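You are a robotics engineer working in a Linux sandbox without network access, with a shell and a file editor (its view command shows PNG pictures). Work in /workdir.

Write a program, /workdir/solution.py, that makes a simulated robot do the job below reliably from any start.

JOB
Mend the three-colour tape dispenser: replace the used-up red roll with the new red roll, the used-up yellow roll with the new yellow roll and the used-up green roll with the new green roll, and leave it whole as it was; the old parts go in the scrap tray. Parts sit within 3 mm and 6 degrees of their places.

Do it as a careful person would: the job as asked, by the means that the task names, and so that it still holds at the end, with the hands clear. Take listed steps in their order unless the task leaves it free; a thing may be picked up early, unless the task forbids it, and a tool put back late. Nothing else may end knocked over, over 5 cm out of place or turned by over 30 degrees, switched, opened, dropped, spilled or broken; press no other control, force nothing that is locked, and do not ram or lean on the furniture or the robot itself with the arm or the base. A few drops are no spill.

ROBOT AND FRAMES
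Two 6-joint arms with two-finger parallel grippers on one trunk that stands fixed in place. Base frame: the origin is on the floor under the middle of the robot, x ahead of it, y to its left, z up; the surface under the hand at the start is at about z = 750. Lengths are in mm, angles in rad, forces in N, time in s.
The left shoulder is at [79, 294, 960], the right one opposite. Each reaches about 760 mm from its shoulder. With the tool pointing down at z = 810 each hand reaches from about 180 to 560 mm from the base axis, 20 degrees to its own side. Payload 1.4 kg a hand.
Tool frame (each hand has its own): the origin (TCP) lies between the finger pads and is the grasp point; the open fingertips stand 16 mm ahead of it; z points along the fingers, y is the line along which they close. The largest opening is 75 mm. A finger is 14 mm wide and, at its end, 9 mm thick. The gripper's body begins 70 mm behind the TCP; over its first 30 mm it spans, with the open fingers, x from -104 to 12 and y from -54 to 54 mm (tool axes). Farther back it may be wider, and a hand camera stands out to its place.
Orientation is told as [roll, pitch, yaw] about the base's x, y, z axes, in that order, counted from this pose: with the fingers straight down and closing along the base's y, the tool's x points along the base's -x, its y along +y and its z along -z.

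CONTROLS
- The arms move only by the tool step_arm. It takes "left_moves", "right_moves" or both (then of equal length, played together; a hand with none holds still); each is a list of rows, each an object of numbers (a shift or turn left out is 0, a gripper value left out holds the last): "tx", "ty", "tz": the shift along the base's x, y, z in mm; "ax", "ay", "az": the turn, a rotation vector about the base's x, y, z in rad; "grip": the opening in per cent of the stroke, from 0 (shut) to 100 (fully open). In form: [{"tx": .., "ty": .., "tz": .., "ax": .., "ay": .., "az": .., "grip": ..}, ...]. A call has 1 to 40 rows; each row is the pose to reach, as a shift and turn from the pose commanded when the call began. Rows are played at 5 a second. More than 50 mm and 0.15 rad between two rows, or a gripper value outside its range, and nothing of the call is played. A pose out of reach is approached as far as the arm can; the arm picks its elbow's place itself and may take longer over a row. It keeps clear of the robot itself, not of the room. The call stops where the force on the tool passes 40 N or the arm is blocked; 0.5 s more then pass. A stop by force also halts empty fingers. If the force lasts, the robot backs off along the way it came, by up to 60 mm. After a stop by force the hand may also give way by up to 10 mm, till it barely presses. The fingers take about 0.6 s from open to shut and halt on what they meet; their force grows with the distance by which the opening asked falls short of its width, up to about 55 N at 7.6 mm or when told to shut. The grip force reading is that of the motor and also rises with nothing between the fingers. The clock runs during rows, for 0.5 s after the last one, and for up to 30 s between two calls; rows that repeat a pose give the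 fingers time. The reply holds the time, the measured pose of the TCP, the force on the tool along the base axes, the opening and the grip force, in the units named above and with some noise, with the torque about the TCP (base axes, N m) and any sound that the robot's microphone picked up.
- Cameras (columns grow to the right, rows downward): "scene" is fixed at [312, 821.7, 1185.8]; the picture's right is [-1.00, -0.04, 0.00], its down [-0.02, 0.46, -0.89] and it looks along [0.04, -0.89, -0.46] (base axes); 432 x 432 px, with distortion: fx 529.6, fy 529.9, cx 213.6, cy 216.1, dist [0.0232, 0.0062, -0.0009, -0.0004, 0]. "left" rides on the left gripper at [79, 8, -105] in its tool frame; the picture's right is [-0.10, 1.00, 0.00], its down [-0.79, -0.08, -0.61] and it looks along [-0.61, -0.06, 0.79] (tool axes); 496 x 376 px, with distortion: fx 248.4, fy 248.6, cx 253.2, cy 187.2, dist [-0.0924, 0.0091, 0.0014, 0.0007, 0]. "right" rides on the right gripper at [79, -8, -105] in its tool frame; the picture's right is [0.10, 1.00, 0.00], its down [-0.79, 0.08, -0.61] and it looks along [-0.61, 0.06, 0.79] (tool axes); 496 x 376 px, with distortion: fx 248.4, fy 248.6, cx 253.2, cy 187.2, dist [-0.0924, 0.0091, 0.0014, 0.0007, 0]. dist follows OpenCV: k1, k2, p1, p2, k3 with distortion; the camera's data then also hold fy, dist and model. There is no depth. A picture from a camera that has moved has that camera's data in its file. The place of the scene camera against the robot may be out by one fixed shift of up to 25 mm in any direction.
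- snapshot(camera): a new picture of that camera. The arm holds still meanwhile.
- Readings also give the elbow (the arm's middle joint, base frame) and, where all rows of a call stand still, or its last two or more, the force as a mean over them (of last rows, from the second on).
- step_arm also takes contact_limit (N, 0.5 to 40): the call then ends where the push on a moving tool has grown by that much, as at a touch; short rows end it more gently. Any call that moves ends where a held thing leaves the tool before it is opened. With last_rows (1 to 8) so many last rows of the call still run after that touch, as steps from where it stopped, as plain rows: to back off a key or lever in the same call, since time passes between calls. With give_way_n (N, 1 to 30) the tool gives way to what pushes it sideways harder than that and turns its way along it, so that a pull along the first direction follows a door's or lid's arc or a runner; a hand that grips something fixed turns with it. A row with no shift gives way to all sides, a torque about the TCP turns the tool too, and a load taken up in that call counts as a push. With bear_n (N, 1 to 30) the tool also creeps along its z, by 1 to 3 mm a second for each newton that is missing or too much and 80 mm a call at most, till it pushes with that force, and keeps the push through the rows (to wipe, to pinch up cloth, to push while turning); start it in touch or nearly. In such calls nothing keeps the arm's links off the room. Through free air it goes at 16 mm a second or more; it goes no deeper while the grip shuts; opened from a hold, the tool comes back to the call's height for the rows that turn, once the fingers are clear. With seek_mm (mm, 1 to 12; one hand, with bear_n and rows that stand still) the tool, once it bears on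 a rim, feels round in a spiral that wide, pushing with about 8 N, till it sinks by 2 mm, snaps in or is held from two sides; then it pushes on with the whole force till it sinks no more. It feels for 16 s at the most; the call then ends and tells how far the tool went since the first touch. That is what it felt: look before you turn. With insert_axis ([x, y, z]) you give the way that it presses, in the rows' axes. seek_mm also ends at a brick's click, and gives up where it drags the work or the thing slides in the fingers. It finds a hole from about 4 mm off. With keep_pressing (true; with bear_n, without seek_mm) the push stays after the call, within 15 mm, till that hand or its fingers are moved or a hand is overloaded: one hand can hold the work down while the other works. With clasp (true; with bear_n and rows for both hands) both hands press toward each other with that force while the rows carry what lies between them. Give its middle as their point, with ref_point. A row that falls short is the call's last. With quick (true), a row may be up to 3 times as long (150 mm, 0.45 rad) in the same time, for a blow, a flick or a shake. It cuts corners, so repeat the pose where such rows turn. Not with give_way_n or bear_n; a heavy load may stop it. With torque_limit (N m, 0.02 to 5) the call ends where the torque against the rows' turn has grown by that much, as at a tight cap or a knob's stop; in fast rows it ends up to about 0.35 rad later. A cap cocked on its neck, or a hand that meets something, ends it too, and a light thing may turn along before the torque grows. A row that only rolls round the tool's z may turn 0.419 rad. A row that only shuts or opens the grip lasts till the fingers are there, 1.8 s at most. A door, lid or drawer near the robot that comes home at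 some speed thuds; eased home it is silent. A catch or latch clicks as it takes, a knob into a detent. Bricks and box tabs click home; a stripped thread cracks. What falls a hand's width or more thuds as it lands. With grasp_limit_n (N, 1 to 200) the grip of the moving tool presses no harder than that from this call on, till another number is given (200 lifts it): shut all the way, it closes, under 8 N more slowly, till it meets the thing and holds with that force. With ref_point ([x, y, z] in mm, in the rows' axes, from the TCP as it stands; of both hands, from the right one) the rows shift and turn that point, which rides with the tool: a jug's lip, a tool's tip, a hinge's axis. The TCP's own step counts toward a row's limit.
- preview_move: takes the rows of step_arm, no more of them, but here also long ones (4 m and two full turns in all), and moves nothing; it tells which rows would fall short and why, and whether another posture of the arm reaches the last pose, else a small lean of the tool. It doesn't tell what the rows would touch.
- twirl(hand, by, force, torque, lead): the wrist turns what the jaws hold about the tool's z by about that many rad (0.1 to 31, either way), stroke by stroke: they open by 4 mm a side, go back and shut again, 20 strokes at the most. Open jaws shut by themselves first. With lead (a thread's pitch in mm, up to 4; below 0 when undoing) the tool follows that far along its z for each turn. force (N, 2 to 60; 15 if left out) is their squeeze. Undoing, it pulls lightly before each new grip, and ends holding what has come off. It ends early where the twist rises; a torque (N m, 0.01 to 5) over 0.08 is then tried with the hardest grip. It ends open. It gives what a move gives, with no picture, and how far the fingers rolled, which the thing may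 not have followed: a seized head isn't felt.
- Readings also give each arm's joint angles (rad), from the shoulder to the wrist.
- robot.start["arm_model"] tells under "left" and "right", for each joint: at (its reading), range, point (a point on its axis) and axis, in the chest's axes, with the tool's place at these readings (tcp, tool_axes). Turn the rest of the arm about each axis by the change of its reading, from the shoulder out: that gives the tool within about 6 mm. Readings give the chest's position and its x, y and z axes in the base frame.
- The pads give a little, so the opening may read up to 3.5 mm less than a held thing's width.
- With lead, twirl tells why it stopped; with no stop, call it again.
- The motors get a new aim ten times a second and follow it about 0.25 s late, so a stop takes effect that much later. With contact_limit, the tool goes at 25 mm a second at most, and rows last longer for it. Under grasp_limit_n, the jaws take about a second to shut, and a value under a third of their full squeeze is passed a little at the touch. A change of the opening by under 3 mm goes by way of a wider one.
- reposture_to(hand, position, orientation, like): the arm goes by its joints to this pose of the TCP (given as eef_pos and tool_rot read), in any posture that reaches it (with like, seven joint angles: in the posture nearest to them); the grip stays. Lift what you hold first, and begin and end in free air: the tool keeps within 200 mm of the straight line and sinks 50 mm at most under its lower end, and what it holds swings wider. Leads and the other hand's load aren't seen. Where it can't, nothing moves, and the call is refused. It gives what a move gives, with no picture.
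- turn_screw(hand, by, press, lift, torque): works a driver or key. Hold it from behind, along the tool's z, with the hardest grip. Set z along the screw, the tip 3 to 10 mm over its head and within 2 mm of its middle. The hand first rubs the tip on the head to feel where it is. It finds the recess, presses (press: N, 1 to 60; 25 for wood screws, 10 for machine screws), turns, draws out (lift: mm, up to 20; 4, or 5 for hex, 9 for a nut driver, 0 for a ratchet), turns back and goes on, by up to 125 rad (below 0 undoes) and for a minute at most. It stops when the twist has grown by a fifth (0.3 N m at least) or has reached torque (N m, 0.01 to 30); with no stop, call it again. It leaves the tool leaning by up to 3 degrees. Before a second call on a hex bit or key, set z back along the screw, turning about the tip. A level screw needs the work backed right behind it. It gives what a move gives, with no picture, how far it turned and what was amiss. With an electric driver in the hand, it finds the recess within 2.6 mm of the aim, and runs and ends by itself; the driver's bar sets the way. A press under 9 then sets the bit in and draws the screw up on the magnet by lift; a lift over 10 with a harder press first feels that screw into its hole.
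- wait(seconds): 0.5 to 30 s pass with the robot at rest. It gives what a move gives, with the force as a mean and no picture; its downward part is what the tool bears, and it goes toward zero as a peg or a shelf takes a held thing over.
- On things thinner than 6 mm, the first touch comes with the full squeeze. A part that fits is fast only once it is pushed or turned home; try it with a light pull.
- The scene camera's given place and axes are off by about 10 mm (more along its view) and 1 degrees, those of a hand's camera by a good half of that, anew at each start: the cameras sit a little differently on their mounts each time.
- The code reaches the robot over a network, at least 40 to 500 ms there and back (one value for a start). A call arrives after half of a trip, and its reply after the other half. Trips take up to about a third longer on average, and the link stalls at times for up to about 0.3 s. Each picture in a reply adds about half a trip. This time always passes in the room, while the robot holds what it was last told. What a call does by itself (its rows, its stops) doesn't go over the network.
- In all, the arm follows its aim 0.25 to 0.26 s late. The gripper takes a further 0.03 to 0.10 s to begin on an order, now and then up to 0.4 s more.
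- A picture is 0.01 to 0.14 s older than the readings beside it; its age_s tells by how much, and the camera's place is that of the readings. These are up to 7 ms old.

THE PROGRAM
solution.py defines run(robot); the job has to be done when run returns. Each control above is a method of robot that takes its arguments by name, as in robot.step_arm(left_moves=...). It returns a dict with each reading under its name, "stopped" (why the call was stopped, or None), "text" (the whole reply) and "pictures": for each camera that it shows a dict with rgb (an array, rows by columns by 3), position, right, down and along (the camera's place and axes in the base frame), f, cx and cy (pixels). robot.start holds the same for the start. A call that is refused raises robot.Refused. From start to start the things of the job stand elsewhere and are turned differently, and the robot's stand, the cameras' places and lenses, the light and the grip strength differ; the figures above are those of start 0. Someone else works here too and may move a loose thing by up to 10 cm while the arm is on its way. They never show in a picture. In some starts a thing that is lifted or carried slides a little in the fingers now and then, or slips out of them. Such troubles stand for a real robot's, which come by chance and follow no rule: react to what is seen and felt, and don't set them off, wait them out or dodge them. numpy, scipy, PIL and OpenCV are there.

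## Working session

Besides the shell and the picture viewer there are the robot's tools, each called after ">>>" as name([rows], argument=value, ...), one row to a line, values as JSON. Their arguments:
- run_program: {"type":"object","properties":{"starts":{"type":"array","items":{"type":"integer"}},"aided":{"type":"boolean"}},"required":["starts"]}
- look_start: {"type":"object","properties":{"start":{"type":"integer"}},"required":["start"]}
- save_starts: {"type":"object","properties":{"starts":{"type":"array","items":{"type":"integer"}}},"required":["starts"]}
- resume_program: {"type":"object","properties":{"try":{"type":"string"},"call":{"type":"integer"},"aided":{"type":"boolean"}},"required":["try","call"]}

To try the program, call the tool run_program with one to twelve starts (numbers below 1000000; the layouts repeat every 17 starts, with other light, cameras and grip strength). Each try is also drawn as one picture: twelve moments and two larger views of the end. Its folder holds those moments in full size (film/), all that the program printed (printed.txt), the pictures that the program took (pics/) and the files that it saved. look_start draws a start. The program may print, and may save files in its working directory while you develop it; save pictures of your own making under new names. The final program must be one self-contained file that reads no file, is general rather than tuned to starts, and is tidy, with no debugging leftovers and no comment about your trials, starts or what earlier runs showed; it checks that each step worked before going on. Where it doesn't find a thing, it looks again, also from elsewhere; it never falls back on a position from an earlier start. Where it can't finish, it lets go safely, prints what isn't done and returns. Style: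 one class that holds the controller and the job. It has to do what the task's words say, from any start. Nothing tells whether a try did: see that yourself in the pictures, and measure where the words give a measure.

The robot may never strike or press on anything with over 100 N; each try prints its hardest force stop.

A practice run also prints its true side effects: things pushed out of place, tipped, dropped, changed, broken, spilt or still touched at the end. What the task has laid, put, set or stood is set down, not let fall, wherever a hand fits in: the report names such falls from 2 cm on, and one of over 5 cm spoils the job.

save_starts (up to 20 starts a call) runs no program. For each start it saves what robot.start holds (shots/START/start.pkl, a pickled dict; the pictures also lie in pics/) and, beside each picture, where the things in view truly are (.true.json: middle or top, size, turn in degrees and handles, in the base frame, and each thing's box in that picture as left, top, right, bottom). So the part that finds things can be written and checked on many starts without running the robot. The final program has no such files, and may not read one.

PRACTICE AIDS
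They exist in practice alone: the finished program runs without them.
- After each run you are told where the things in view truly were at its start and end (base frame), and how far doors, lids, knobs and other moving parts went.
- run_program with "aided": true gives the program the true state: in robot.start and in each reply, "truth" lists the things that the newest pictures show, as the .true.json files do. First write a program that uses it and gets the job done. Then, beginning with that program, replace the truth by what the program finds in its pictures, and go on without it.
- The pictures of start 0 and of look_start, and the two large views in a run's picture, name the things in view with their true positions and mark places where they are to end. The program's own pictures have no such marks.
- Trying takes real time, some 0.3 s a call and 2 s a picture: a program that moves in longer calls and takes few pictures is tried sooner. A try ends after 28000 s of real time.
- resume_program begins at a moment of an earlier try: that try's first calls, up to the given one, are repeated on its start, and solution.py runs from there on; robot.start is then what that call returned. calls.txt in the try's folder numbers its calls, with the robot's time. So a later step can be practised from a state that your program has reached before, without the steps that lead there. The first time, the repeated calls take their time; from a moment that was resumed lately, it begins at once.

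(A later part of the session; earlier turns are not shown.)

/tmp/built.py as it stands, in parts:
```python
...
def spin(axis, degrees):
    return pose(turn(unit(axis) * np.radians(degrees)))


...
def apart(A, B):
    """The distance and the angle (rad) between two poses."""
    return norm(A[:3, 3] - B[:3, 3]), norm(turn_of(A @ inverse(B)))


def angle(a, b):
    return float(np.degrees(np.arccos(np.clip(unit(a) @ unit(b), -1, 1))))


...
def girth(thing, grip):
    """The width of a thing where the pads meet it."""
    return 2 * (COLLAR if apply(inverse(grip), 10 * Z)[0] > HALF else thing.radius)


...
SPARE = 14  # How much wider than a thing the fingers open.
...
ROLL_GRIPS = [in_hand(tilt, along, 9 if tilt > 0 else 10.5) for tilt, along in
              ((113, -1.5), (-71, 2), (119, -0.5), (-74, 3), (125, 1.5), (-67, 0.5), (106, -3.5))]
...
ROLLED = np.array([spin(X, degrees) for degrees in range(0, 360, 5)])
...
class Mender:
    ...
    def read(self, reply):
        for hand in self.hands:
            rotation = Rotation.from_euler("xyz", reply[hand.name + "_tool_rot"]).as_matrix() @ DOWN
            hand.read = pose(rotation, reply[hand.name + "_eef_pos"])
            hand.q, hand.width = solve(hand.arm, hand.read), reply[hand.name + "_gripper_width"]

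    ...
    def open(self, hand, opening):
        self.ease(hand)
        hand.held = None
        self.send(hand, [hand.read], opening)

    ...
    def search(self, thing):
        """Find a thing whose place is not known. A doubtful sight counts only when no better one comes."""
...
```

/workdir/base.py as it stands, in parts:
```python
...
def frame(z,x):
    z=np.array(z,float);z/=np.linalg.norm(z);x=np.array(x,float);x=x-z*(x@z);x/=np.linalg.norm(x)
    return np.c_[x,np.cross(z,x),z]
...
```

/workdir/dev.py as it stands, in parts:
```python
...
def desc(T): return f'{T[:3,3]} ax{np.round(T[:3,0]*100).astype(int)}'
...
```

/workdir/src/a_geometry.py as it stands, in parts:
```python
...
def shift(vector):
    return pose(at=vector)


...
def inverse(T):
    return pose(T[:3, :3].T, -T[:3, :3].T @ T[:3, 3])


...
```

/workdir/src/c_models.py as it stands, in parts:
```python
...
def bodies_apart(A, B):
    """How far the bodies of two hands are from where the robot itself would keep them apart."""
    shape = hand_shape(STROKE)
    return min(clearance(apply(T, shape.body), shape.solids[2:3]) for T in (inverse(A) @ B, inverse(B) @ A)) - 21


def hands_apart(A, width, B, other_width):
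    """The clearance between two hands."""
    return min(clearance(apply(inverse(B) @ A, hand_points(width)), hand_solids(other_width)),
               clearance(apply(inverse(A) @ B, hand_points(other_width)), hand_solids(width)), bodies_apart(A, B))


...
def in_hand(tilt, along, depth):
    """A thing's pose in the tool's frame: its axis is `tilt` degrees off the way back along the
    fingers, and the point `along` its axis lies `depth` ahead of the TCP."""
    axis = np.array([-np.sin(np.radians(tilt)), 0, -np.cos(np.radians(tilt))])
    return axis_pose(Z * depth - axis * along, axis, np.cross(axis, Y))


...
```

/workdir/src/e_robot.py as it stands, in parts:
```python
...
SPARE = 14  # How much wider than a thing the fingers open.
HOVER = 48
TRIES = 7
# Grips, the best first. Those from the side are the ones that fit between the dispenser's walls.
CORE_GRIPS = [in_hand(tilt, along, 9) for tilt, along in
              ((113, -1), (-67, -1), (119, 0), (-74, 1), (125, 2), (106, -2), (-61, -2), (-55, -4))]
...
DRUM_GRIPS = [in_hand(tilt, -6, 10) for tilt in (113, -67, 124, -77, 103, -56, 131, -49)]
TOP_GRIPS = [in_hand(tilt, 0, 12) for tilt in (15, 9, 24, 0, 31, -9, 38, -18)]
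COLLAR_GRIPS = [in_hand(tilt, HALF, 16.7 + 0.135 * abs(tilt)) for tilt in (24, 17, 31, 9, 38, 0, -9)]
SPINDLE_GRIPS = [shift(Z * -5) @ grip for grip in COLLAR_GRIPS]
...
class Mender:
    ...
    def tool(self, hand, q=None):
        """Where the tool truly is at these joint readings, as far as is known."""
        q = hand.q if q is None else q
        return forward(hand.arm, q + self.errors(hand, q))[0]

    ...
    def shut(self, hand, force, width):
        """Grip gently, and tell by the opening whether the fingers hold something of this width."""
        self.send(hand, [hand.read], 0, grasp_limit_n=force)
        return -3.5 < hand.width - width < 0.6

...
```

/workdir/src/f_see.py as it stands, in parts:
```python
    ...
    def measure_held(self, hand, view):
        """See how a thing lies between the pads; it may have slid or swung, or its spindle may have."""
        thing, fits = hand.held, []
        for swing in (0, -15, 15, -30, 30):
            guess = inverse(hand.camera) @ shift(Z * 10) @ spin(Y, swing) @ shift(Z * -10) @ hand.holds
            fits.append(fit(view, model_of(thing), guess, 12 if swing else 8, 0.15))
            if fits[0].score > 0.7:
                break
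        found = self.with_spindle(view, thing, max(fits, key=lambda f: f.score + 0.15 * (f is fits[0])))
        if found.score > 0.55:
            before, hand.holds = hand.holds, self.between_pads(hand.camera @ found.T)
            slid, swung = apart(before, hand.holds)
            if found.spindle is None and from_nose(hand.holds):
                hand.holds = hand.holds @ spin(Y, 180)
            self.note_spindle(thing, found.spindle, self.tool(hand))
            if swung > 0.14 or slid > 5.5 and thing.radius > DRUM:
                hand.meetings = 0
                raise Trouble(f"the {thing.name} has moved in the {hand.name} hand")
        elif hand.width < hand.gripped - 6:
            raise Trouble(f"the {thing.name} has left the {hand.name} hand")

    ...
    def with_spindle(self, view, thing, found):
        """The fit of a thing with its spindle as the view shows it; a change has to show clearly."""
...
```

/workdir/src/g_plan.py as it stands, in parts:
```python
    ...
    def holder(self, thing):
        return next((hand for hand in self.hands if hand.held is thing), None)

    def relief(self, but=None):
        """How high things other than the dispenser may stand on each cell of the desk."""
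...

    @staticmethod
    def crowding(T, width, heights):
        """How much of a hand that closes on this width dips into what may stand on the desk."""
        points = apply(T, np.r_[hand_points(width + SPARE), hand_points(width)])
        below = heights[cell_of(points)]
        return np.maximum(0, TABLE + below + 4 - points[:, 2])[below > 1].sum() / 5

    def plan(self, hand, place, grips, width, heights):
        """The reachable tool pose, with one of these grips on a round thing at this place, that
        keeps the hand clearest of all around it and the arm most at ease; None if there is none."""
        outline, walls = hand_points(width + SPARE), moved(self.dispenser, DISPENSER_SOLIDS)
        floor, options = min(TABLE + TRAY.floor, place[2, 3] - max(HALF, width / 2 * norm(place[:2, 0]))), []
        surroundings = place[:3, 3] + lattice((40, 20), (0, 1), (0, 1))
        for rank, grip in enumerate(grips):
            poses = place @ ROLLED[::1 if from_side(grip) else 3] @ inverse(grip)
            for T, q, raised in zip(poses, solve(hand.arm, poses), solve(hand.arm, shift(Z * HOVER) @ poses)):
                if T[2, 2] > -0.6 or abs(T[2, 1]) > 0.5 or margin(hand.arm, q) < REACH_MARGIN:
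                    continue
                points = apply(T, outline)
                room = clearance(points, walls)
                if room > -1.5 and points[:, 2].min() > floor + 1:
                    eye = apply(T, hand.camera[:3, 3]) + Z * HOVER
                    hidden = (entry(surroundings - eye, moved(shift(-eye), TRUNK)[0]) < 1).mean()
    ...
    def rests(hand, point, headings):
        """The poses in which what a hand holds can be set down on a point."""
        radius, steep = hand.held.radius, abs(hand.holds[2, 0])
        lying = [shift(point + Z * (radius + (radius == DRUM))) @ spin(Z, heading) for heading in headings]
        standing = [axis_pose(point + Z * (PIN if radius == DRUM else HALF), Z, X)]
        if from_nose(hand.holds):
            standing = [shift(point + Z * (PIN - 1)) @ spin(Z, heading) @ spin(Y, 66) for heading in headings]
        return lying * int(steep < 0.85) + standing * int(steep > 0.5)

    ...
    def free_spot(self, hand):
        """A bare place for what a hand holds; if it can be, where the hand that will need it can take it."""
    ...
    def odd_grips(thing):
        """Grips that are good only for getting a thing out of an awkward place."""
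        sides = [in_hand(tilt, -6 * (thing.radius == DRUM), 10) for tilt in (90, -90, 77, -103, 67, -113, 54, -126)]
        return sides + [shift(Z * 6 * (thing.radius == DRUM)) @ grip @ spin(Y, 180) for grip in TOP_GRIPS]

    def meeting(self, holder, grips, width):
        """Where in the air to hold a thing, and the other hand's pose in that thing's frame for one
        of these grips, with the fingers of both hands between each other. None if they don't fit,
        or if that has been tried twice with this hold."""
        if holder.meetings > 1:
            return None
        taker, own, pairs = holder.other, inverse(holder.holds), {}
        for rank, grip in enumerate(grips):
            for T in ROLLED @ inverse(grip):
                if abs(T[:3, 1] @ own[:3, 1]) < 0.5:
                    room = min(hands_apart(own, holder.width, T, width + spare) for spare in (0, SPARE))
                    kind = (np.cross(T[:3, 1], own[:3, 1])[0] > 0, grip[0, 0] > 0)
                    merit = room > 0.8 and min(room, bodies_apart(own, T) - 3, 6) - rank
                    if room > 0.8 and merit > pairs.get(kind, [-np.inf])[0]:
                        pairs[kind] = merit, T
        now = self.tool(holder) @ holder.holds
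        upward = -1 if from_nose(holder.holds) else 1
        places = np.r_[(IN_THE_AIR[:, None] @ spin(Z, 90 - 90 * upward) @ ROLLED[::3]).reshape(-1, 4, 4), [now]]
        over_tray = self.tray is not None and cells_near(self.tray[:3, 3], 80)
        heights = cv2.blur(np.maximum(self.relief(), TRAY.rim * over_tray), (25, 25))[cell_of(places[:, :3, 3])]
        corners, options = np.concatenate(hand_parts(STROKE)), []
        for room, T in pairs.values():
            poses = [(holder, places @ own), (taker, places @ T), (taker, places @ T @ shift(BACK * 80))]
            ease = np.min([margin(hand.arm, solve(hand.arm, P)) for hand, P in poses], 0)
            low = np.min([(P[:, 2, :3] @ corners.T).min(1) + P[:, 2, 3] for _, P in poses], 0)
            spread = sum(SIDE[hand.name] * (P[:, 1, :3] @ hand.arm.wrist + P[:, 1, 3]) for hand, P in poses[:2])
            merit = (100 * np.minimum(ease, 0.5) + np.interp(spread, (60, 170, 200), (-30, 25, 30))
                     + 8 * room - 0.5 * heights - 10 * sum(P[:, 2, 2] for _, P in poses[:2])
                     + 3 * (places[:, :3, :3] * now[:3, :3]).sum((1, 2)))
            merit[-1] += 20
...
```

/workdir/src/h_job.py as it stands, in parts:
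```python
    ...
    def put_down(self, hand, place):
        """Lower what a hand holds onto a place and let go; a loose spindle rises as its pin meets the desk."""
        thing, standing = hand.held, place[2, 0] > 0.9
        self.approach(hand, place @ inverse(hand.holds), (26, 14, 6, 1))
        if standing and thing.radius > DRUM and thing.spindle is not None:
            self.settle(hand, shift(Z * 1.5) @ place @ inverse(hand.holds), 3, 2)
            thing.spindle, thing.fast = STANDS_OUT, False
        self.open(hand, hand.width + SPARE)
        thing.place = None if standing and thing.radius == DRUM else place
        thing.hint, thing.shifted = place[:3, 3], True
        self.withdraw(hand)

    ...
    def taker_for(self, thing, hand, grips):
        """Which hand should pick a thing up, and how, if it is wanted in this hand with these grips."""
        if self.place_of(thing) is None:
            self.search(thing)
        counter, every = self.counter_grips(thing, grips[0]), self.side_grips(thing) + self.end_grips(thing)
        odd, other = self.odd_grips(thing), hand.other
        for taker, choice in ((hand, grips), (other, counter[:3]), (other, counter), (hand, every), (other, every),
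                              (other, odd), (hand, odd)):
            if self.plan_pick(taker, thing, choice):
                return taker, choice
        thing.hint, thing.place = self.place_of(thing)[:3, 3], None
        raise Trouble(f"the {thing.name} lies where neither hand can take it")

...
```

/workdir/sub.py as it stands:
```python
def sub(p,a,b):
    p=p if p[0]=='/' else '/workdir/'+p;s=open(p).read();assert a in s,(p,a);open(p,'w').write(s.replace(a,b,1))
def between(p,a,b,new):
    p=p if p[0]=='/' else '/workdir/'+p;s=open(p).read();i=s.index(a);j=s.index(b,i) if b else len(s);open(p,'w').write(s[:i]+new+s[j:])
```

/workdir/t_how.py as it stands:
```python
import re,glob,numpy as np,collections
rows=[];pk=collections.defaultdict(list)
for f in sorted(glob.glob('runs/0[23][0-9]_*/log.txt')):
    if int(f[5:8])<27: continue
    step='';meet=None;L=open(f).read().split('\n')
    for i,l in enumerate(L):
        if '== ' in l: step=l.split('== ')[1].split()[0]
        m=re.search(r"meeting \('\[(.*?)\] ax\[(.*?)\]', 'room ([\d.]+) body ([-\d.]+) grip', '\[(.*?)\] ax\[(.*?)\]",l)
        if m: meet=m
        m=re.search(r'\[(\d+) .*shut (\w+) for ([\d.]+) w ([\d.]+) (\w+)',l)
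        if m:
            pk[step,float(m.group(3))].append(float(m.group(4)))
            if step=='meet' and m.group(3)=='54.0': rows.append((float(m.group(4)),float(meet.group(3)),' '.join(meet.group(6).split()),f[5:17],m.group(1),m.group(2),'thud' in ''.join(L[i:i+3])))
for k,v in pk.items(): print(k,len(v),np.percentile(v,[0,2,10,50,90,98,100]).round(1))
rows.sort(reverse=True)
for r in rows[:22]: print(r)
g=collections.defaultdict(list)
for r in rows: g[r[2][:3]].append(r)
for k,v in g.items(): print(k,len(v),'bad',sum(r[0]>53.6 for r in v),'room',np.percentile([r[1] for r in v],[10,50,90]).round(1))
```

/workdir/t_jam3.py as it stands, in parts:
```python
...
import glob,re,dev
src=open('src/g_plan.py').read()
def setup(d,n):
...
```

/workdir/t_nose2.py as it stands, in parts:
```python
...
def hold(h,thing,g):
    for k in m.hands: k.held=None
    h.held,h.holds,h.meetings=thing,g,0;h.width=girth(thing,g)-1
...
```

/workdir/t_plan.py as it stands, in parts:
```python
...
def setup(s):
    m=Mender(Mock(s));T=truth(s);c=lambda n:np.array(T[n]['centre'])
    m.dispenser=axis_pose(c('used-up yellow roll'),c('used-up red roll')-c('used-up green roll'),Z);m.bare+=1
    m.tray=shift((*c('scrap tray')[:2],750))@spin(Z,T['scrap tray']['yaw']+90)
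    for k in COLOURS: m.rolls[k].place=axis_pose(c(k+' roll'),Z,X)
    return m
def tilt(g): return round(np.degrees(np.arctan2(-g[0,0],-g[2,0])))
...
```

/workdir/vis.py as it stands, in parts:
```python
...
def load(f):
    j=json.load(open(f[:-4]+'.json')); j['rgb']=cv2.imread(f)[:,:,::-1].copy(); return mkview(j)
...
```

```bash
cd /workdir; cat >> t_how.py <<'EOF'
print()
for lo,hi in((0,2.5),(2.5,3.2),(3.2,4),(4,4.6),(4.6,5.3),(5.3,9)):
    v=[r[0] for r in rows if lo<=r[1]<hi];print(lo,hi,len(v),'>53.6:',sum(x>53.6 for x in v),'>53.3',sum(x>53.3 for x in v))
EOF
python3 t_how.py | tail -6; grep -n "def in_hand" -A6 src/c_models.py; grep -n "def hand_parts" -A42 src/a_geometry.py | cut -c1-140
cat > t_ho4.py <<'EOF'
from dev import *
def best(holds,grip,w=54,hw=52.5):
    own=inverse(holds);o=[]
    for T in ROLLED@inverse(grip):
        if abs(T[:3,1]@own[:3,1])<.5:
            o.append((min(min(hands_apart(own,hw,T,w+s) for s in(0,SPARE)),bodies_apart(own,T)-3),np.cross(T[:3,1],own[:3,1])[0]>0))
    return max(o)[0]
print('taker tilts 113 -71 119 -74 125 -67 106')
for tilt in(0,9,15,24,31):
    for dx,dz in((0,0),(-3,0),(3,0),(0,-3),(0,3)):
        h=shift((dx,0,dz))@in_hand(tilt,0,12)
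        print(tilt,dx,dz,np.array([best(h,g) for g in ROLL_GRIPS]))
EOF
python3 t_ho4.py
```

```text
0 2.5 7 >53.6: 5 >53.3 5
2.5 3.2 14 >53.6: 9 >53.3 10
3.2 4 22 >53.6: 7 >53.3 10
4 4.6 26 >53.6: 0 >53.3 5
4.6 5.3 115 >53.6: 3 >53.3 13
5.3 9 74 >53.6: 0 >53.3 8
180:def in_hand(tilt, along, depth):
181-    """A thing's pose in the tool's frame: its axis is `tilt` degrees off the way back along the
182-    fingers, and the point `along` its axis lies `depth` ahead of the TCP."""
183-    axis = np.array([-np.sin(np.radians(tilt)), 0, -np.cos(np.radians(tilt))])
184-    return axis_pose(Z * depth - axis * along, axis, np.cross(axis, Y))
185-
186-
taker tilts 113 -71 119 -74 125 -67 106
0 0 0 [-2.   0.7 -0.7  3.   3.8 -1.1 -2.2]
0 -3 0 [-1.2  1.5  1.2  3.6  4.  -0.6 -1.8]
0 3 0 [-1.6  0.7 -1.4  1.9  2.8 -1.6 -2.5]
0 0 -3 [-2.1 -2.  -1.5  1.5  1.  -2.3 -2.3]
0 0 3 [-1.5  3.7  1.7  5.5  5.2  0.  -1.5]
9 0 0 [ 1.9  6.   5.   5.8  4.7  4.2 -1.2]
9 -3 0 [ 2.4  5.1  4.9  5.6  4.9  3.2 -0.1]
9 3 0 [ 0.4  5.8  4.6  5.6  4.9  4.2 -1.5]
9 0 -3 [ 0.4  5.1  3.   5.6  4.5  2.4 -1.7]
9 0 3 [4.2 6.5 5.1 6.8 6.7 5.8 0.1]
15 0 0 [4.3 4.6 5.6 5.9 6.5 2.7 2.2]
15 -3 0 [3.8 3.5 5.4 4.6 6.3 1.6 2.2]
15 3 0 [5.2 5.6 5.8 6.9 6.6 3.4 0.5]
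15 0 -3 [ 2.9  3.4  5.6  4.1  5.5  0.4 -0.3]
15 0 3 [5.5 5.9 7.3 7.5 8.2 4.  4.6]
24 0 0 [ 5.5  1.   6.5  3.   8.4 -0.2  3. ]
24 -3 0 [ 5.3 -0.   6.8  0.7  7.7 -1.9  0.1]
24 3 0 [ 5.7  3.2  7.7  3.5  8.  -0.2  2.7]
24 0 -3 [ 3.7  0.2  6.1  0.5  6.7 -1.5  2. ]
24 0 3 [ 7.   3.   8.   3.7  8.8 -1.   3. ]
31 0 0 [ 2.9 -0.9  6.2 -0.   6.5 -2.4 -0.1]
31 -3 0 [ 2.  -2.3  5.9 -2.   6.3 -2.4 -2. ]
31 3 0 [ 5.2  0.6  6.1  1.4  8.1 -1.5  1.4]
31 0 -3 [ 2.9 -2.   5.6 -1.   7.1 -2.6 -0.1]
31 0 3 [ 3.1 -0.1  6.4  0.9  8.2 -1.   0.8]
```

```bash
cd /workdir; cat > t_how2.py <<'EOF'
import re,glob,numpy as np,collections
from dev import *
def best(holds,grip,w=54,hw=52.5):
    own=inverse(holds);o=[]
    for T in ROLLED@inverse(grip):
        if abs(T[:3,1]@own[:3,1])<.5:
            o.append(min(min(hands_apart(own,hw,T,w+s) for s in(0,SPARE)),bodies_apart(own,T)-3))
    return max(o)
R=[];seen=set()
for f in sorted(glob.glob('runs/03[1-6]_*/log.txt')):
    held=None;prev=''
    for l in open(f):
        m=re.search(r'held (new \w+ roll) [\d.]+/\d+ \[(.*?)\] ax\[(.*?)\] was \[(.*?)\] ax\[(.*?)\]',l)
        if m: held=[np.array(m.group(k).split(),float) for k in(2,3,4,5)]
        m=re.search(r"meeting \('\[(.*?)\] ax\[(.*?)\]', 'room ([\d.]+) body ([-\d.]+) grip', '\[(.*?)\] ax\[(.*?)\]",l)
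        if m and 'hand_over' in prev and held is not None and held[1][2]<-80:
            a=np.array(m.group(6).split(),float)
            if abs(a[0])>70 and tuple(held[0]) not in seen:
                seen.add(tuple(held[0]))
                R.append((float(m.group(3)),np.degrees(np.arctan2(-held[1][0],-held[1][2])),held[0][0],held[0][2],np.degrees(np.arctan2(-held[3][0],-held[3][2])),held[2][0],held[2][2],np.degrees(np.arctan2(-a[0],-a[2])),f[5:17]))
        prev=l
A=np.array([r[:8] for r in R]);print(len(A));print(np.percentile(A,[2,10,50,90,98],axis=0))
print('room tilt x z | believed tilt x z | taker | rooms for 113 -71 119 -74 125 -67')
for r in sorted(R)[:16]:
    h=shift((r[2],0,r[3]-12))@in_hand(r[1],0,12)
    print(np.array(r[:8]),np.array([best(h,g) for g in ROLL_GRIPS[:6]]),r[8])
pickle.dump(R,open('/tmp/ho.pkl','wb'))
EOF
time python3 t_how2.py
```

```text
155
[[  1.8   8.2  -3.5   7.8   9.2  -2.5   8.4 -73.7]
 [  3.1  12.1  -2.8   8.2  14.5  -1.9  10.1 -73.7]
 [  4.8  12.8  -1.1   9.5  15.   -0.7  10.9 -70.8]
 [  5.6  13.9   0.8  11.2  15.1   0.6  11.9 118.9]
 [  6.1  23.5   1.7  12.6  24.3   1.7  12.5 124.3]]
room tilt x z | believed tilt x z | taker | rooms for 113 -71 119 -74 125 -67
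[  1.2  23.5  -1.9  13.3  24.3  -0.1  11.6 -70.8] [ 6.7  1.3  7.6  2.3  7.8 -0.4] 035_start188
[  1.6  12.1  -3.5  10.3  11.5  -2.8   9.1 -67. ] [3.4 3.5 5.3 5.3 6.1 1.7] 031_start134
[  1.7  21.7  -2.    9.6  24.3  -1.1  11.1 -73.7] [ 4.  -0.1  5.5  1.7  7.2 -1.1] 035_start186
[  1.8  24.3  -1.1  12.2  23.5  -1.9  13.3 -70.8] [ 6.2  1.2  6.9  1.8  7.8 -0.8] 035_start188
[  2.   22.2  -1.2   9.7  24.3  -1.   12.1 -73.7] [ 3.6  0.   6.1  1.8  7.1 -1.1] 035_start186
[  2.2  11.5  -2.8   9.1  15.   -1.2  10.3 -67. ] [3.1 3.4 4.3 4.6 5.1 1.8] 031_start134
[  2.6  12.1  -2.6   9.1  14.5  -2.4   9.2 113. ] [3.1 3.1 4.3 4.6 5.1 1.5] 034_start180
[  2.6  24.3  -0.2  10.8  24.3  -0.6  11.5 -73.7] [ 4.6  0.3  6.4  2.2  8.1 -0.5] 035_start183
[  2.7  11.5  -3.2   8.9  15.   -1.2  10.1 113. ] [3.  3.2 3.9 4.4 5.4 1.6] 036_start129
[  2.9  12.8  -1.9  11.1  12.7  -1.6  10.4 -67. ] [3.6 4.5 5.1 5.8 5.8 3. ] 031_start134
[  2.9  23.   -0.    9.2  23.5  -1.   10.7 -73.7] [ 4.3  0.6  5.7  1.   6.3 -1.4] 036_start186
[  2.9  24.3  -2.3  11.3  24.3  -2.1  10.8 113. ] [ 5.2  0.3  7.   0.6  7.4 -1.7] 035_start183
[  3.   12.1  -1.6   9.8  14.5  -1.9  11.1 -67. ] [2.4 3.8 5.3 5.4 5.  2.2] 031_start133
[  3.   13.3  -1.3   8.   15.   -1.1  10.9 -70.8] [ 2.4  3.   5.1  3.9  4.8 -0. ] 034_start151
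[  3.   13.9  -1.1   8.3  15.   -1.5   9.4 -70.8] [2.5 3.  5.  3.9 4.8 0.1] 036_start186
[  3.1  12.1   0.1  10.8  15.2   0.6  12.  113. ] [3.  5.  5.6 5.6 5.6 3.2] 034_start163
real	0m5.469s
user	0m5.484s
sys	0m0.136s
```

```bash
cd /workdir; ./V 36 129:433 442 452 458 467 477; python3 - <<'EOF'
import pickle
C=pickle.load(open('/workdir/runs/036_start129/calls.pkl','rb'));last=None
for i,(k,kw,r) in enumerate(C):
    if i<396: continue
    for t in r.get('truth',[]):
        if t['name']=='ribbed spindle' and abs(t['centre'][2]-795)>.6:
            s=(t['centre'],t.get('tilt'))
            if s!=last and t['centre'][2]<785: print(i+1,s,end='; ')
            last=s
EOF
./G 36:129 490 620 125 | grep "RECOVER\|== pick\|held\|shut\|FOUND.*spindle\|spindle.*FOUND\|meeting (" | head -40
```

```text
398 ([346.0, -16.0, 773.0], 23); 419 ([348.0, -16.0, 773.0], 23); 420 ([335.0, -37.0, 769.0], 0); 440 ([336.0, -37.0, 774.0], 0); 447 ([486.0, 6.0, 781.0], 26); 448 ([487.0, 6.0, 777.0], 26); 450 ([487.0, 17.0, 769.0], 0); 465 ([490.0, 17.0, 774.0], 3); 472 ([487.0, 10.0, 778.0], 22); 473 ([485.0, 10.0, 773.0], 22); 474 ([487.0, 10.0, 773.0], 23); 475 ([477.0, 26.0, 769.0], 0); 537 ([479.0, 25.0, 773.0], 23); 544 ([493.0, -203.0, 784.0], 13); 545 ([493.0, -203.0, 779.0], 12); 546 ([494.0, -210.0, 769.0], 0); 563 ([486.0, -214.0, 773.0], 27); 574 ([308.0, -30.0, 778.0], 26); 575 ([309.0, -30.0, 774.0], 26); 576 ([324.0, -29.0, 769.0], 0); 594 ([323.0, -34.0, 773.0], 23); 607 ([309.0, -37.0, 779.0], 30); 608 ([311.0, -35.0, 775.0], 30); 609 ([308.0, -12.0, 769.0], 0); [499] spot v499 spindle of the green roll FOUND [ 473.4 -105.4 769.7] ax[-47 -19 86] sp 0 0.67/47 paint 0.92
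[502] == pick left spindle of the green roll
[506] RECOVER the spindle of the green roll is not where it was
[514] spot v514 spindle of the green roll FOUND [ 471.9 -123.6 778.3] ax[ 30 -76 -57] sp 0 0.59/43 paint 0.98
[517] spot v517 spindle of the green roll FOUND [526.7 -86.3 784.3] ax[ 30 -34 -89] sp 0 0.54/40 paint 0.92
[520] spot v520 spindle of the green roll FOUND [ 540. -133.7 766.5] ax[-37 29 -89] sp 0 0.55/40 paint 0.90
[523] spot v523 spindle of the green roll FOUND [ 474.1 -105.5 769.3] ax[-39 -46 80] sp 0 0.65/47 paint 0.94
[529] spot v529 spindle of the green roll FOUND [481. 18.4 769.4] ax[ 7 -3 -100] sp 0 0.99/73 paint 0.94
[529] == pick right spindle of the green roll
[537] shut right for 25.0 w 23.6 True other moved 
[539] held spindle of the green roll 0.86/37 [-4.6 -0.3 17.7] ax[31 4 95] was [ 2.4 0. 17.7] ax[41 0 91] w 23.6 sp 0
[541] held spindle of the green roll 0.88/38 [-4. 1. 17.3] ax[23 -4 97] was [-4.6 -0.3 17.7] ax[31 0 95] w 23.6 sp 0
[547] == pick right spindle of the green roll
[550] spot v550 spindle of the green roll FOUND [ 492.2 -216.2 771.9] ax[-13 -19 -97] sp 0 0.66/38 paint 0.82
[550] RECOVER the spindle of the green roll is not where it was
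[556] spot v556 spindle of the green roll FOUND [ 490.7 -215.5 774.2] ax[ 5 1 -100] sp 0 0.83/60 paint 0.94
[556] == pick right spindle of the green roll
[563] shut right for 25.0 w 23.7 True other moved 
[565] RECOVER the spindle of the green roll has moved in the right hand
[571] held spindle of the green roll 0.88/49 [ 5.2 0.2 10.6] ax[-17 0 99] was [ 5.4 0.1 10.3] ax[-17 0 99] w 23.5 sp 0
[578] == pick right spindle of the green roll
[580] spot v580 spindle of the green roll FOUND [325.6 -34.3 775.6] ax[ 0 -10 -99] sp 0 0.65/43 paint 0.90
[580] RECOVER the spindle of the green roll is out of the right hand's reach
[584] == pick right spindle of the green roll
[594] shut right for 25.0 w 23.9 True other moved 
[596] held spindle of the green roll 0.79/37 [-5.4 1. 19.3] ax[16 -1 99] was [-1.3 -0. 16.5] ax[25 0 97] w 23.9 sp 0
[598] RECOVER the spindle of the green roll has moved in the right hand
[604] held spindle of the green roll 0.90/35 [-0.6 0.4 13.3] ax[ -3 -2 100] was [-3.6 0.9 16. ] ax[-10 0 100] w 23.9 sp 0
[610] == pick right spindle of the green roll
[612] spot v612 spindle of the green roll FOUND [314.3 -13.7 771.6] ax[ 16 -7 -98] sp 0 0.79/53 paint 0.80
[612] RECOVER the spindle of the green roll is out of the right hand's reach
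```

View /workdir/v/m.jpg

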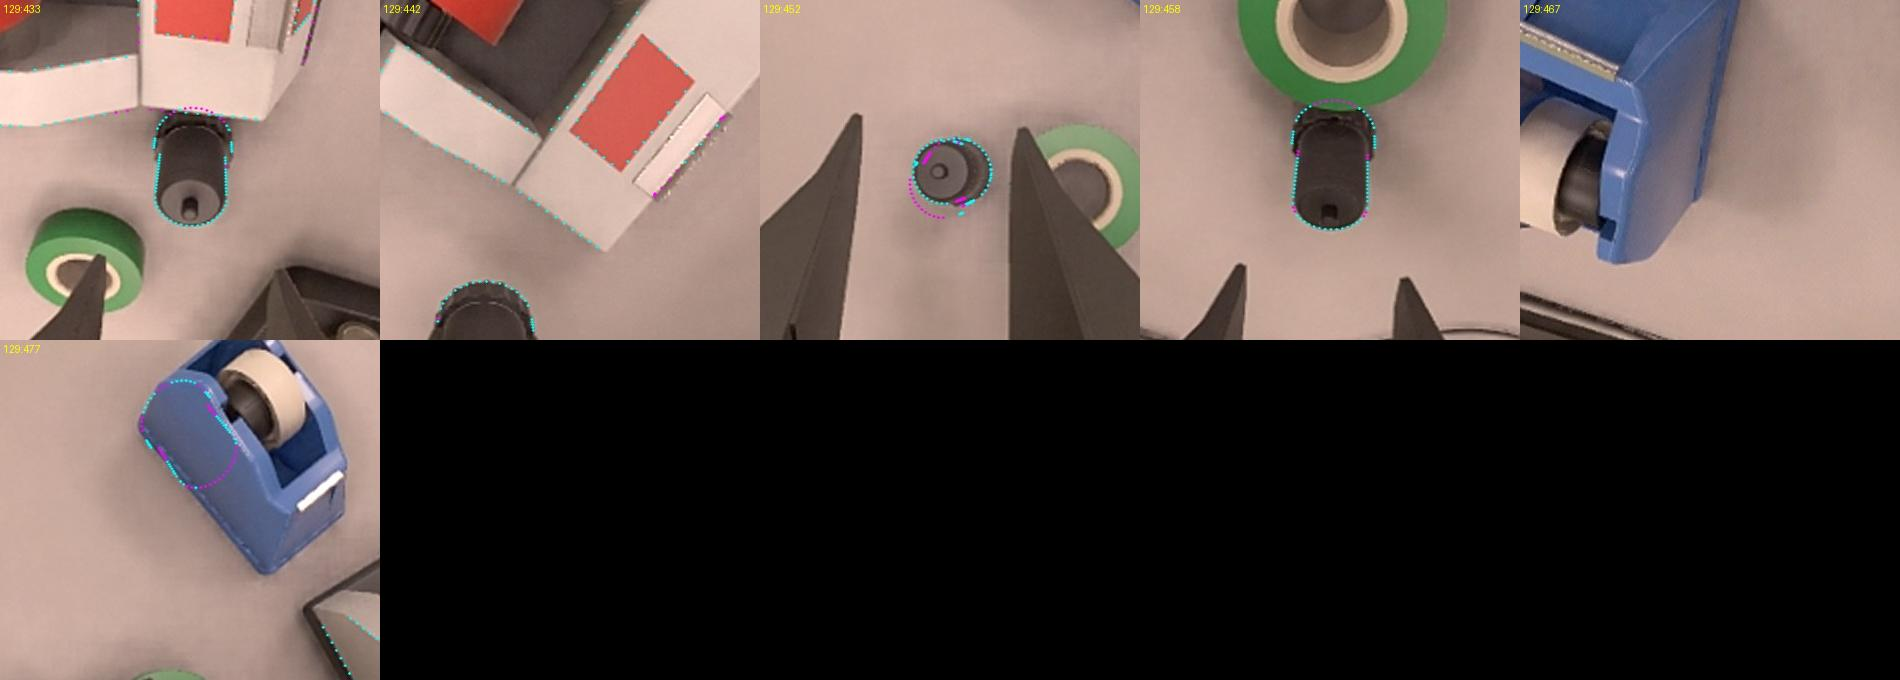

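```bash
cd /workdir; grep -n "def resting_height" -A26 src/*.py | cut -d- -f3- | cut -c1-140; grep -n "def hands_apart" -A16 src/a_geometry.py | cut -d- -f2- | cut -c1-140; cat t_plan.py | head -30 | cut -c1-200
```

```text
src/c_models.py:213:def resting_height(parts, axis):
    """How far a round thing's middle is above its lowest point."""
    return max(r * np.hypot(*axis[:2]) - min(start * axis[2], end * axis[2]) for r, start, end, _ in parts)


def girth(thing, grip):
    """The width of a thing where the pads meet it."""
    return 2 * (COLLAR if apply(inverse(grip), 10 * Z)[0] > HALF else thing.radius)


def from_side(grip):
    return abs(grip[2, 0]) < 0.68


def from_nose(grip):
    return grip[2, 0] >= 0.68
from mock import *
import json,sys
def truth(s):
    T={}
    for f in glob.glob(f'/workdir/shots/{s}/pics/*.true.json'):
        for t in json.load(open(f))['things']: T[t['name']]=t
    return T
def setup(s):
    m=Mender(Mock(s));T=truth(s);c=lambda n:np.array(T[n]['centre'])
    m.dispenser=axis_pose(c('used-up yellow roll'),c('used-up red roll')-c('used-up green roll'),Z);m.bare+=1
    m.tray=shift((*c('scrap tray')[:2],750))@spin(Z,T['scrap tray']['yaw']+90)
    for k in COLOURS: m.rolls[k].place=axis_pose(c(k+' roll'),Z,X)
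    return m
def tilt(g): return round(np.degrees(np.arctan2(-g[0,0],-g[2,0])))
def d(p,h): return f'{tilt(p.grip):4}/{np.degrees(np.arcsin(p.T[2,1])):3.0f} r{min(p.room,9):.0f} e{solve(h.arm,p.T)[2]:.1f}' if p else '      ------    '
if __name__=='__main__':
  for s in range(17):
    m=setup(s);t=time.time();o=f'{s:2}'
    for k in COLOURS:
        p=m.plan_pick(m.left,m.cores[k],CORE_GRIPS);m.bays[k]=None;o+=' |'+d(p,m.left)+d(m.plan_seat(m.rolls[k],ROLL_GRIPS),m.left)[:11]
        q=m.plan_thread(m.rolls[k],COLLAR_GRIPS);r=m.plan_pick(m.right,m.rolls[k],TOP_GRIPS);o+=d(q,m.right)[:4]+d(q,m.right)[-5:]+d(r,m.right)[:4]
        m.left.held,m.left.holds=m.cores[k],p.grip;sp=m.scrap_spot(m.left);m.cores[k].place=m.tray@sp;o+=f' t{sp[0,3]:3.0f},{sp[1,3]:3.0f}'
    print(o,f'{time.time()-t:.0f}s')
```

```bash
cd /workdir; grep -n "def at_rest" -A14 src/*.py | cut -d- -f3- | cut -c1-140; grep -n "^def " src/a_geometry.py src/c_models.py | cut -d: -f1,3 | tr '\n' ' ' | sed 's/src\/[a-z_]*.py:def //g'; tail -22 src/a_geometry.py
```

```text
src/d_find.py:93:def at_rest(eye, place, floor):
    """The pose of a bare spindle put right by the floor it lies on; it is too small to tell its distance."""
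    at, axis, parts = place[:3, 3], place[:3, 0], parts_of(DRUM, 0)
    rise = min((0.1, -0.92, -1), key=lambda rise: abs(np.arcsin(rise) - np.arcsin(axis[2])))
    if abs(rise - axis[2]) < 0.35:
        axis = unit(axis * (1, 1, 0)) * np.sqrt(1 - rise ** 2) + Z * rise
    height = floor + resting_height(parts[:2] if rise == -1 else parts, axis)
    if abs(height - at[2]) > 11:
        return place
    return axis_pose(eye + (at - eye) * (height - eye[2]) / (at[2] - eye[2]), axis, place[:3, 2])


def top_view(view, cells, height, image):
    """An image of the view sampled at the cells of a level plane, and which cells it shows."""
    points = np.c_[cells.reshape(-1, 2), np.full(cells[..., 0].size, height)]
unit(v) norm(v) turn(vector) turn_of(matrix) pose(rotation=np.eye(3), at=(0, 0, 0)) shift(vector) spin(axis, degrees) inverse(T) apply(T, points) axis_pose(at, axis, up) blend(A, B, share) difference(A, B) apart(A, B) angle(a, b) cheapest(options) lattice(*spans) solid(corners, grow=0.0) box(low, high) cylinder(radius, start, end, grow=0.0, sides=20) moved(T, solids) clearance(points, solids) entry(points, planes) make_arm(model, chest) link_angles(arm, T) solve(arm, T) margin(arm, q) forward(arm, q) joint_loads(arm, q) joint_errors(terms, loads) lines(items, step, trim=1.0) arc(eye, radius, place, inward, change, facing=(-1.0, 1.0)) flanks(eye, radius, start, end, change) rims(eye, radius, start, end, change) joined(parts) parts_of(radius, spindle) round_model(colour, radius, spindle) dispenser_shape() finger_model(width) hand_parts(width) hand_shape(width) hand_solids(width, grow=0.0) hand_points(width=STROKE) bodies_apart(A, B) hands_apart(A, width, B, other_width) nominal_camera(hand) in_hand(tilt, along, depth) in_side_walls(points, *places) make_thing(name, colour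, radius, force, spindle) model_of(thing) solids_of(thing) resting_height(parts, axis) girth(thing, grip) from_side(grip) from_nose(grip)     for point, axis, change in zip(arm.points, arm.axes, q - arm.zero):
        points.append(R @ point + t)
        axes.append(R @ axis)
        R = R @ turn(axis * change)
        t = points[-1] - R @ point
    return pose(R, t) @ arm.tool, np.array(points), np.array(axes)


def joint_loads(arm, q):
    """A rough guess of the torque (N m) that the arm's weight puts on each joint."""
    T, points, axes = forward(arm, q)
    masses = [(1, points[1:3].mean(0), 1.2), (2, points[2:4].mean(0), 1.0),
              (3, points[3:5].mean(0), 0.45), (5, apply(T, (-40, 0, -120)), 1.0)]
    return np.array([sum(axes[j] @ np.cross(at - points[j], -Z * 9.81e-3 * mass)
                         for link, at, mass in masses if link >= j) for j in range(6)])


def joint_errors(terms, loads):
    """True less read joint angles: an offset, a sag under load and the play taken up by it."""
    offset, sag, play = np.reshape(terms, (3, 6))
    return offset + sag * loads + play * np.tanh(loads / 0.1)
```

```bash
cd /workdir; cat > t_tr.py <<'EOF'
import sys,pickle,numpy as np
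from dev import *
d=f'runs/{sys.argv[1]}'
for n in map(int,sys.argv[2:]):
    f=glob.glob(f'{d}/dbg/{n:03d}_*.pkl')
    if not f: print(n,'none');continue
    v=pickle.load(open(f[0],'rb'))
    print(n,v['held'],v['holds'] is not None and desc(v['holds']),[(desc(v['mount']@T),round(s,2),c) for T,g,s,c in v['fits'][:2]],[(t['centre'],t.get('tilt')) for t in v['truth'] if t['name']=='ribbed spindle' and abs(t['centre'][2]-795)>1])
EOF
python3 t_tr.py 036_start192 64 67 73 79 80 82 83| sed -E 's/ +/ /g' | cut -c1-260; ./G 36:192 58 92 130 | grep "held\|RECO\|approach"; ./V 36 192:64 67 73
```

```text
64 spindle of the red roll [-0.5 0.1 27.9] ax[ -10 0 -100] [('[-0.5 0.1 27.9] ax[ -10 0 -100]', np.float64(0.88), np.int64(44)), ('[-106.4 384.2 72.3] ax[-86 50 14]', 0.0, 0)] [([303.0, -263.0, 821.0], 178)]
67 None False [('[-0.8 0.2 28.4] ax[-12 0 -99]', np.float64(0.62), np.int64(31)), ('[-1.6 0. 27.5] ax[ 13 -1 -99]', np.float64(0.7), np.int64(28))] [([309.0, -263.0, 804.0], 179)]
73 None False [('[-7.1 -0.3 30. ] ax[ 36 -1 -93]', np.float64(0.64), np.int64(18)), ('[-11.4 -0.2 28.4] ax[ 61 0 -79]', np.float64(0.49), np.int64(17))] [([305.0, -261.0, 828.0], 151)]
79 none
80 none
82 none
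83 none
[58] approach left to 1 err [-0.1 -0.1 0.2] q3 2.24
[64] held spindle of the red roll 0.88/44 [-0.5 0.1 27.9] ax[ -10 0 -100] was [ 0.1 -0. 26.5] ax[-15 0 -99] w 28.6 sp 0
[66] approach right to 29 err [ 1.2 -0.4 1. ] q3 2.25
[67] RECOVER the spindle of the red roll has moved in the right hand
[73] RECOVER the spindle of the red roll has moved in the right hand
[78] held spindle of the red roll 0.84/41 [-0.6 0.1 28.1] ax[ -9 -1 -100] was [ 0.3 -0.1 26.9] ax[ -5 0 -100] w 28.6 sp 0
[80] approach right to 29 err [ 0.2 -0.8 0.8] q3 2.26
[81] held spindle of the red roll 0.67/33 [-1.2 0.1 28.9] ax[ -10 2 -100] was [-0.6 0.1 28.1] ax[ -9 0 -100] w 28.6 sp 0
[88] approach right to 1 err [-0.5 0.8 -0.6] q3 2.31
```

```bash
cd /workdir; cat > t_held2.py <<'EOF'
from dev import *
import sys
# all looks in which the first fit of a held thing was not good enough: which fit won, and was it right?
out=[]
for f in sorted(glob.glob('runs/03[1-6]_*/dbg/*.pkl')):
    if os.path.getsize(f)<1000: continue
    v=pickle.load(open(f,'rb'))
    F=v['fits']
    if len(F)<2: continue
    sw=[round(np.degrees(apart(g,F[0][1])[1])) for T,g,s,c in F[:5]]
    if sw[1]!=15: continue
    F=[x for x,w,e in zip(F,sw,(0,15,15,30,30)) if w==e]
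    k=max(range(len(F)),key=lambda i:F[i][2]+.15*(i==0));T,g,s,c=F[k]
    a=angle(T[:3,0],F[0][1][:3,0])
    if k and s>.55: print(f[5:-6],v['held'],v['step'],f'first {F[0][2]:.2f}/{F[0][3]} won {s:.2f}/{c} swing {a:.0f}')
    out.append(k)
print(len(out))
EOF
time python3 t_held2.py
```

```text
031_start127/dbg/279 new green roll set_aside first 0.66/114 won 0.82/142 swing 1
031_start136/dbg/314 used-up green roll scrap first 0.69/81 won 0.85/73 swing 14
034_start150/dbg/323 new green roll pick first 0.69/121 won 0.86/150 swing 1
034_start180/dbg/236 None put_down first 0.00/0 won 0.88/136 swing 15
035_start186/dbg/434 spindle of the yellow roll pick first 0.59/20 won 0.83/30 swing 11
035_start192/dbg/206 used-up yellow roll scrap first 0.57/72 won 0.72/59 swing 19
036_start129/dbg/565 None  first 0.63/37 won 0.91/50 swing 25
036_start129/dbg/598 None  first 0.65/32 won 0.86/30 swing 15
036_start192/dbg/067 None  first 0.62/31 won 0.81/22 swing 28
036_start192/dbg/073 None  first 0.64/18 won 1.00/49 swing 25
421
real	0m8.519s
user	0m5.075s
sys	0m1.944s
```

```bash
cd /workdir; python3 - <<'EOF'
import re
s=open('t_held2.py').read()
s=s.replace("""    if k and s>.55: print(""","""    k2=max(range(len(F)),key=lambda i:F[i][2]*F[i][3]*(F[i][2]>.55));T2,_,s2,c2=F[k2];a2=angle(T2[:3,0],F[0][1][:3,0])
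    k3=max(range(len(F)),key=lambda i:F[i][2]+.15*(i==0)-(F[i][3]<.8*F[0][3]))
    if k3!=k: print('rule3 differs',f[5:-6])
    if s2>.55 and abs(a2-a)>4: print('  product:',f[5:-6],v['held'],f'{s:.2f}/{c} swing {a:.0f} -> {s2:.2f}/{c2} swing {a2:.0f}')
    if 0: print(""")
exec(s)
EOF
```

```text
  product: 031_start129/dbg/223 new yellow roll 0.53/52 swing 10 -> 0.56/51 swing 28
  product: 031_start129/dbg/399 used-up green roll 0.69/81 swing 1 -> 0.79/82 swing 12
  product: 031_start130/dbg/377 new green roll 0.57/62 swing 3 -> 0.65/72 swing 17
  product: 031_start131/dbg/215 used-up yellow roll 0.60/75 swing 2 -> 0.60/78 swing 10
  product: 031_start134/dbg/503 new green roll 0.59/79 swing 2 -> 0.61/79 swing 7
  product: 031_start136/dbg/072 used-up red roll 0.65/73 swing 1 -> 0.77/68 swing 14
  product: 031_start136/dbg/348 new green roll 0.60/80 swing 0 -> 0.63/82 swing 6
  product: 034_start160/dbg/208 used-up yellow roll 0.58/73 swing 1 -> 0.60/78 swing 6
  product: 034_start167/dbg/341 used-up green roll 0.59/71 swing 1 -> 0.70/62 swing 21
  product: 035_start181/dbg/445 new yellow roll 0.61/78 swing 1 -> 0.66/84 swing 14
  product: 035_start183/dbg/519 used-up green roll 0.62/80 swing 1 -> 0.66/85 swing 6
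  product: 035_start184/dbg/145 used-up yellow roll 0.70/91 swing 1 -> 0.71/94 swing 6
  product: 035_start187/dbg/205 used-up yellow roll 0.62/78 swing 3 -> 0.62/79 swing 7
  product: 035_start188/dbg/120 new red roll 0.62/90 swing 1 -> 0.63/91 swing 6
  product: 035_start188/dbg/382 spindle of the green roll 0.62/31 swing 1 -> 0.60/33 swing 11
  product: 035_start188/dbg/402 new green roll 0.65/93 swing 1 -> 0.70/89 swing 6
  product: 035_start188/dbg/552 new green roll 0.64/91 swing 1 -> 0.69/91 swing 5
  product: 035_start189/dbg/219 used-up yellow roll 0.57/68 swing 2 -> 0.64/78 swing 9
  product: 035_start192/dbg/206 used-up yellow roll 0.72/59 swing 19 -> 0.59/78 swing 11
  product: 035_start192/dbg/212 used-up yellow roll 0.51/48 swing 1 -> 0.62/77 swing 31
rule3 differs 036_start192/dbg/067
  product: 036_start192/dbg/067 None 0.81/22 swing 28 -> 0.65/37 swing 12
  product: 036_start192/dbg/073 None 1.00/49 swing 25 -> 1.00/50 swing 30
  product: 036_start192/dbg/194 used-up yellow roll 0.59/70 swing 2 -> 0.69/85 swing 10
421
```

```bash
cd /workdir; python3 - <<'EOF'
from sub import sub,between
sub('src/f_see.py','''        found = self.with_spindle(view, thing, max(fits, key=lambda f: f.score + 0.15 * (f is fits[0])))
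''','''        fits = [f for f in fits if f.count >= 0.8 * fits[0].count]
        found = self.with_spindle(view, thing, max(fits, key=lambda f: f.score + 0.15 * (f is fits[0])))
''')
sub('src/e_robot.py','return -3.5 < hand.width - width < 0.6','return -3.5 < hand.width - width < 0.05')
sub('src/e_robot.py','TOP_GRIPS = [in_hand(tilt, 0, 12)','TOP_GRIPS = [in_hand(tilt, 0, 13.5)')
sub('src/g_plan.py','shift(Z * 6 * (thing.radius == DRUM)) @ grip','shift(Z * 4.5 * (thing.radius == DRUM)) @ grip')
sub('src/g_plan.py','''        """The poses in which what a hand holds can be set down on a point."""
''','''        """The poses in which what a hand holds can be set down on a point. A spindle that is held
        by its nose is tipped so far that it comes to lie on its side."""
''')
sub('src/g_plan.py','''            standing = [shift(point + Z * (PIN - 1)) @ spin(Z, heading) @ spin(Y, 66) for heading in headings]
''','''            standing = [shift(point + Z * (PIN - 1)) @ spin(Z, heading) @ spin(Y, rise)
                        for heading in headings for rise in ((30, 40, 66) if radius == DRUM else (66,))]
''')
between('src/g_plan.py','    def meeting(self','        now = self.tool(holder) @ holder.holds\n        upward','''    @staticmethod
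    def pairings(holds, held_width, grips, width):
        """The roomiest ways to add one of these grips to a hold, with the fingers of both hands between
        each other: the room, less the grip's rank, and the second hand's pose in the thing's frame."""
        own, pairs = inverse(holds), {}
        for rank, grip in enumerate(grips):
            for T in ROLLED @ inverse(grip):
                if abs(T[:3, 1] @ own[:3, 1]) < 0.5:
                    room = min(hands_apart(own, held_width, T, width + spare) for spare in (0, SPARE))
                    if room > 0.8:
                        room = min(room, bodies_apart(own, T) - 3, 6)
                        kind = (np.cross(T[:3, 1], own[:3, 1])[0] > 0, grip[0, 0] > 0)
                        pairs.setdefault(kind, []).append((room - 1.5 * max(0, ROOMY - room) - rank, T))
        return [max(ways, key=lambda way: way[0]) for ways in pairs.values()]

    def meeting(self, holder, grips, width):
        """Where in the air to hold a thing, and the other hand's pose in that thing's frame for one
        of these grips. None if the hands don't fit together, or if that has been tried twice with this hold."""
        if holder.meetings > 1:
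            return None
        taker, own = holder.other, inverse(holder.holds)
''')
sub('src/g_plan.py','for room, T in pairs.values():','for room, T in self.pairings(holder.holds, holder.width, grips, width):')
sub('src/e_robot.py','HOVER = 48\n','ROOMY = 4.5  # The room between the fingers of both hands that allows for the errors of both arms.\nHOVER = 48\n')
sub('src/h_job.py','''        odd, other = self.odd_grips(thing), hand.other
        for taker, choice in ((hand, grips), (other, counter[:3]), (other, counter), (hand, every), (other, every),
''','''        odd, other, width = self.odd_grips(thing), hand.other, girth(thing, grips[0])
        roomy = [grip for grip in counter
                 if any(room > ROOMY - 1 for room, _ in self.pairings(grip, girth(thing, grip), grips, width))]
        for taker, choice in ((hand, grips), (other, roomy[:3]), (other, counter), (hand, every), (other, every),
''')
sub('src/h_job.py','thing.place = None if standing and thing.radius == DRUM else place','thing.place = None if thing.radius == DRUM and abs(place[2, 0]) > 0.3 else place')
EOF
cat > t_ro.py <<'EOF'
from t_plan import *
m=setup(16)
for name,grips,counter,w,cw in(('neg',[ROLL_GRIPS[k] for k in(3,1,5)],TOP_GRIPS,54,54),('neg67',[ROLL_GRIPS[5]],TOP_GRIPS,54,54),('pos',[ROLL_GRIPS[k] for k in(0,2,4)],TOP_GRIPS,54,54),('113',[ROLL_GRIPS[0]],TOP_GRIPS,54,54),('spindle',SPINDLE_GRIPS,DRUM_GRIPS,30,25),('core',CORE_GRIPS,TOP_GRIPS,34,34),('top',TOP_GRIPS,ROLL_GRIPS,54,54)):
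    t=time.time();print(name,[(tilt(g),round(float(max([r for r,_ in m.pairings(g,cw,grips,w)],default=-9)),1)) for g in counter],f'{time.time()-t:.1f}s')
sp=m.spindles['red']
for g in m.odd_grips(sp)[8:]:
    m.right.held,m.right.holds,m.right.width=sp,g,23.5;t=time.time()
    try:
        p=m.free_spot(m.right);pl=m.plan(m.right,p,[g],25,m.relief());print(tilt(g),desc(p),'tool tilt',round(angle(pl.T[:3,2],-Z)),round(pl.cost),f'{time.time()-t:.0f}s')
    except Trouble as e: print(tilt(g),e)
EOF
python3 t_ro.py
```

```text
neg [(15, 6.0), (9, 6.0), (24, -0.6), (0, 2.9), (31, -8.1), (-9, -9.0), (38, -9.0), (-18, -9.0)] 0.9s
neg67 [(15, 1.1), (9, 4.6), (24, -9.0), (0, -9.0), (31, -9.0), (-9, -9.0), (38, -9.0), (-18, -9.0)] 0.3s
pos [(15, 5.1), (9, 4.1), (24, 6.0), (0, 2.4), (31, 5.0), (-9, -9.0), (38, 3.8), (-18, -9.0)] 0.9s
113 [(15, 5.1), (9, 0.8), (24, 6.0), (0, -9.0), (31, 0.4), (-9, -9.0), (38, -9.0), (-18, -9.0)] 0.3s
spindle [(113, -1.5), (-67, 1.4), (124, 3.6), (-77, 5.9), (103, -9.0), (-56, -9.0), (131, 6.0), (-49, -9.0)] 2.1s
core [(15, -2.6), (9, -4.8), (24, -4.5), (0, -9.0), (31, -4.6), (-9, -9.0), (38, -6.7), (-18, -9.0)] 2.1s
top [(113, 2.5), (-71, 4.4), (119, 5.9), (-74, 5.3), (125, 6.0), (-67, 2.0), (106, -4.4)] 1.7s
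-165 [460.    0.  773.5] ax[ 20  35 -91] tool tilt 39 6 2s
-171 [460.    0.  773.5] ax[ 20  35 -91] tool tilt 33 6 2s
-156 [460.    0.  773.5] ax[ 20  35 -91] tool tilt 48 5 2s
180 [460.    0.  773.5] ax[ 38  66 -64] tool tilt 50 5 2s
-149 [460.    0.  773.5] ax[ 20  35 -91] tool tilt 53 42 6s
171 [460.    0.  773.5] ax[ 38  66 -64] tool tilt 41 6 2s
-142 [460.    0.  773.5] ax[  0  41 -91] tool tilt 20 60 9s
162 [460.    0.  773.5] ax[ 38  66 -64] tool tilt 32 6 2s
```

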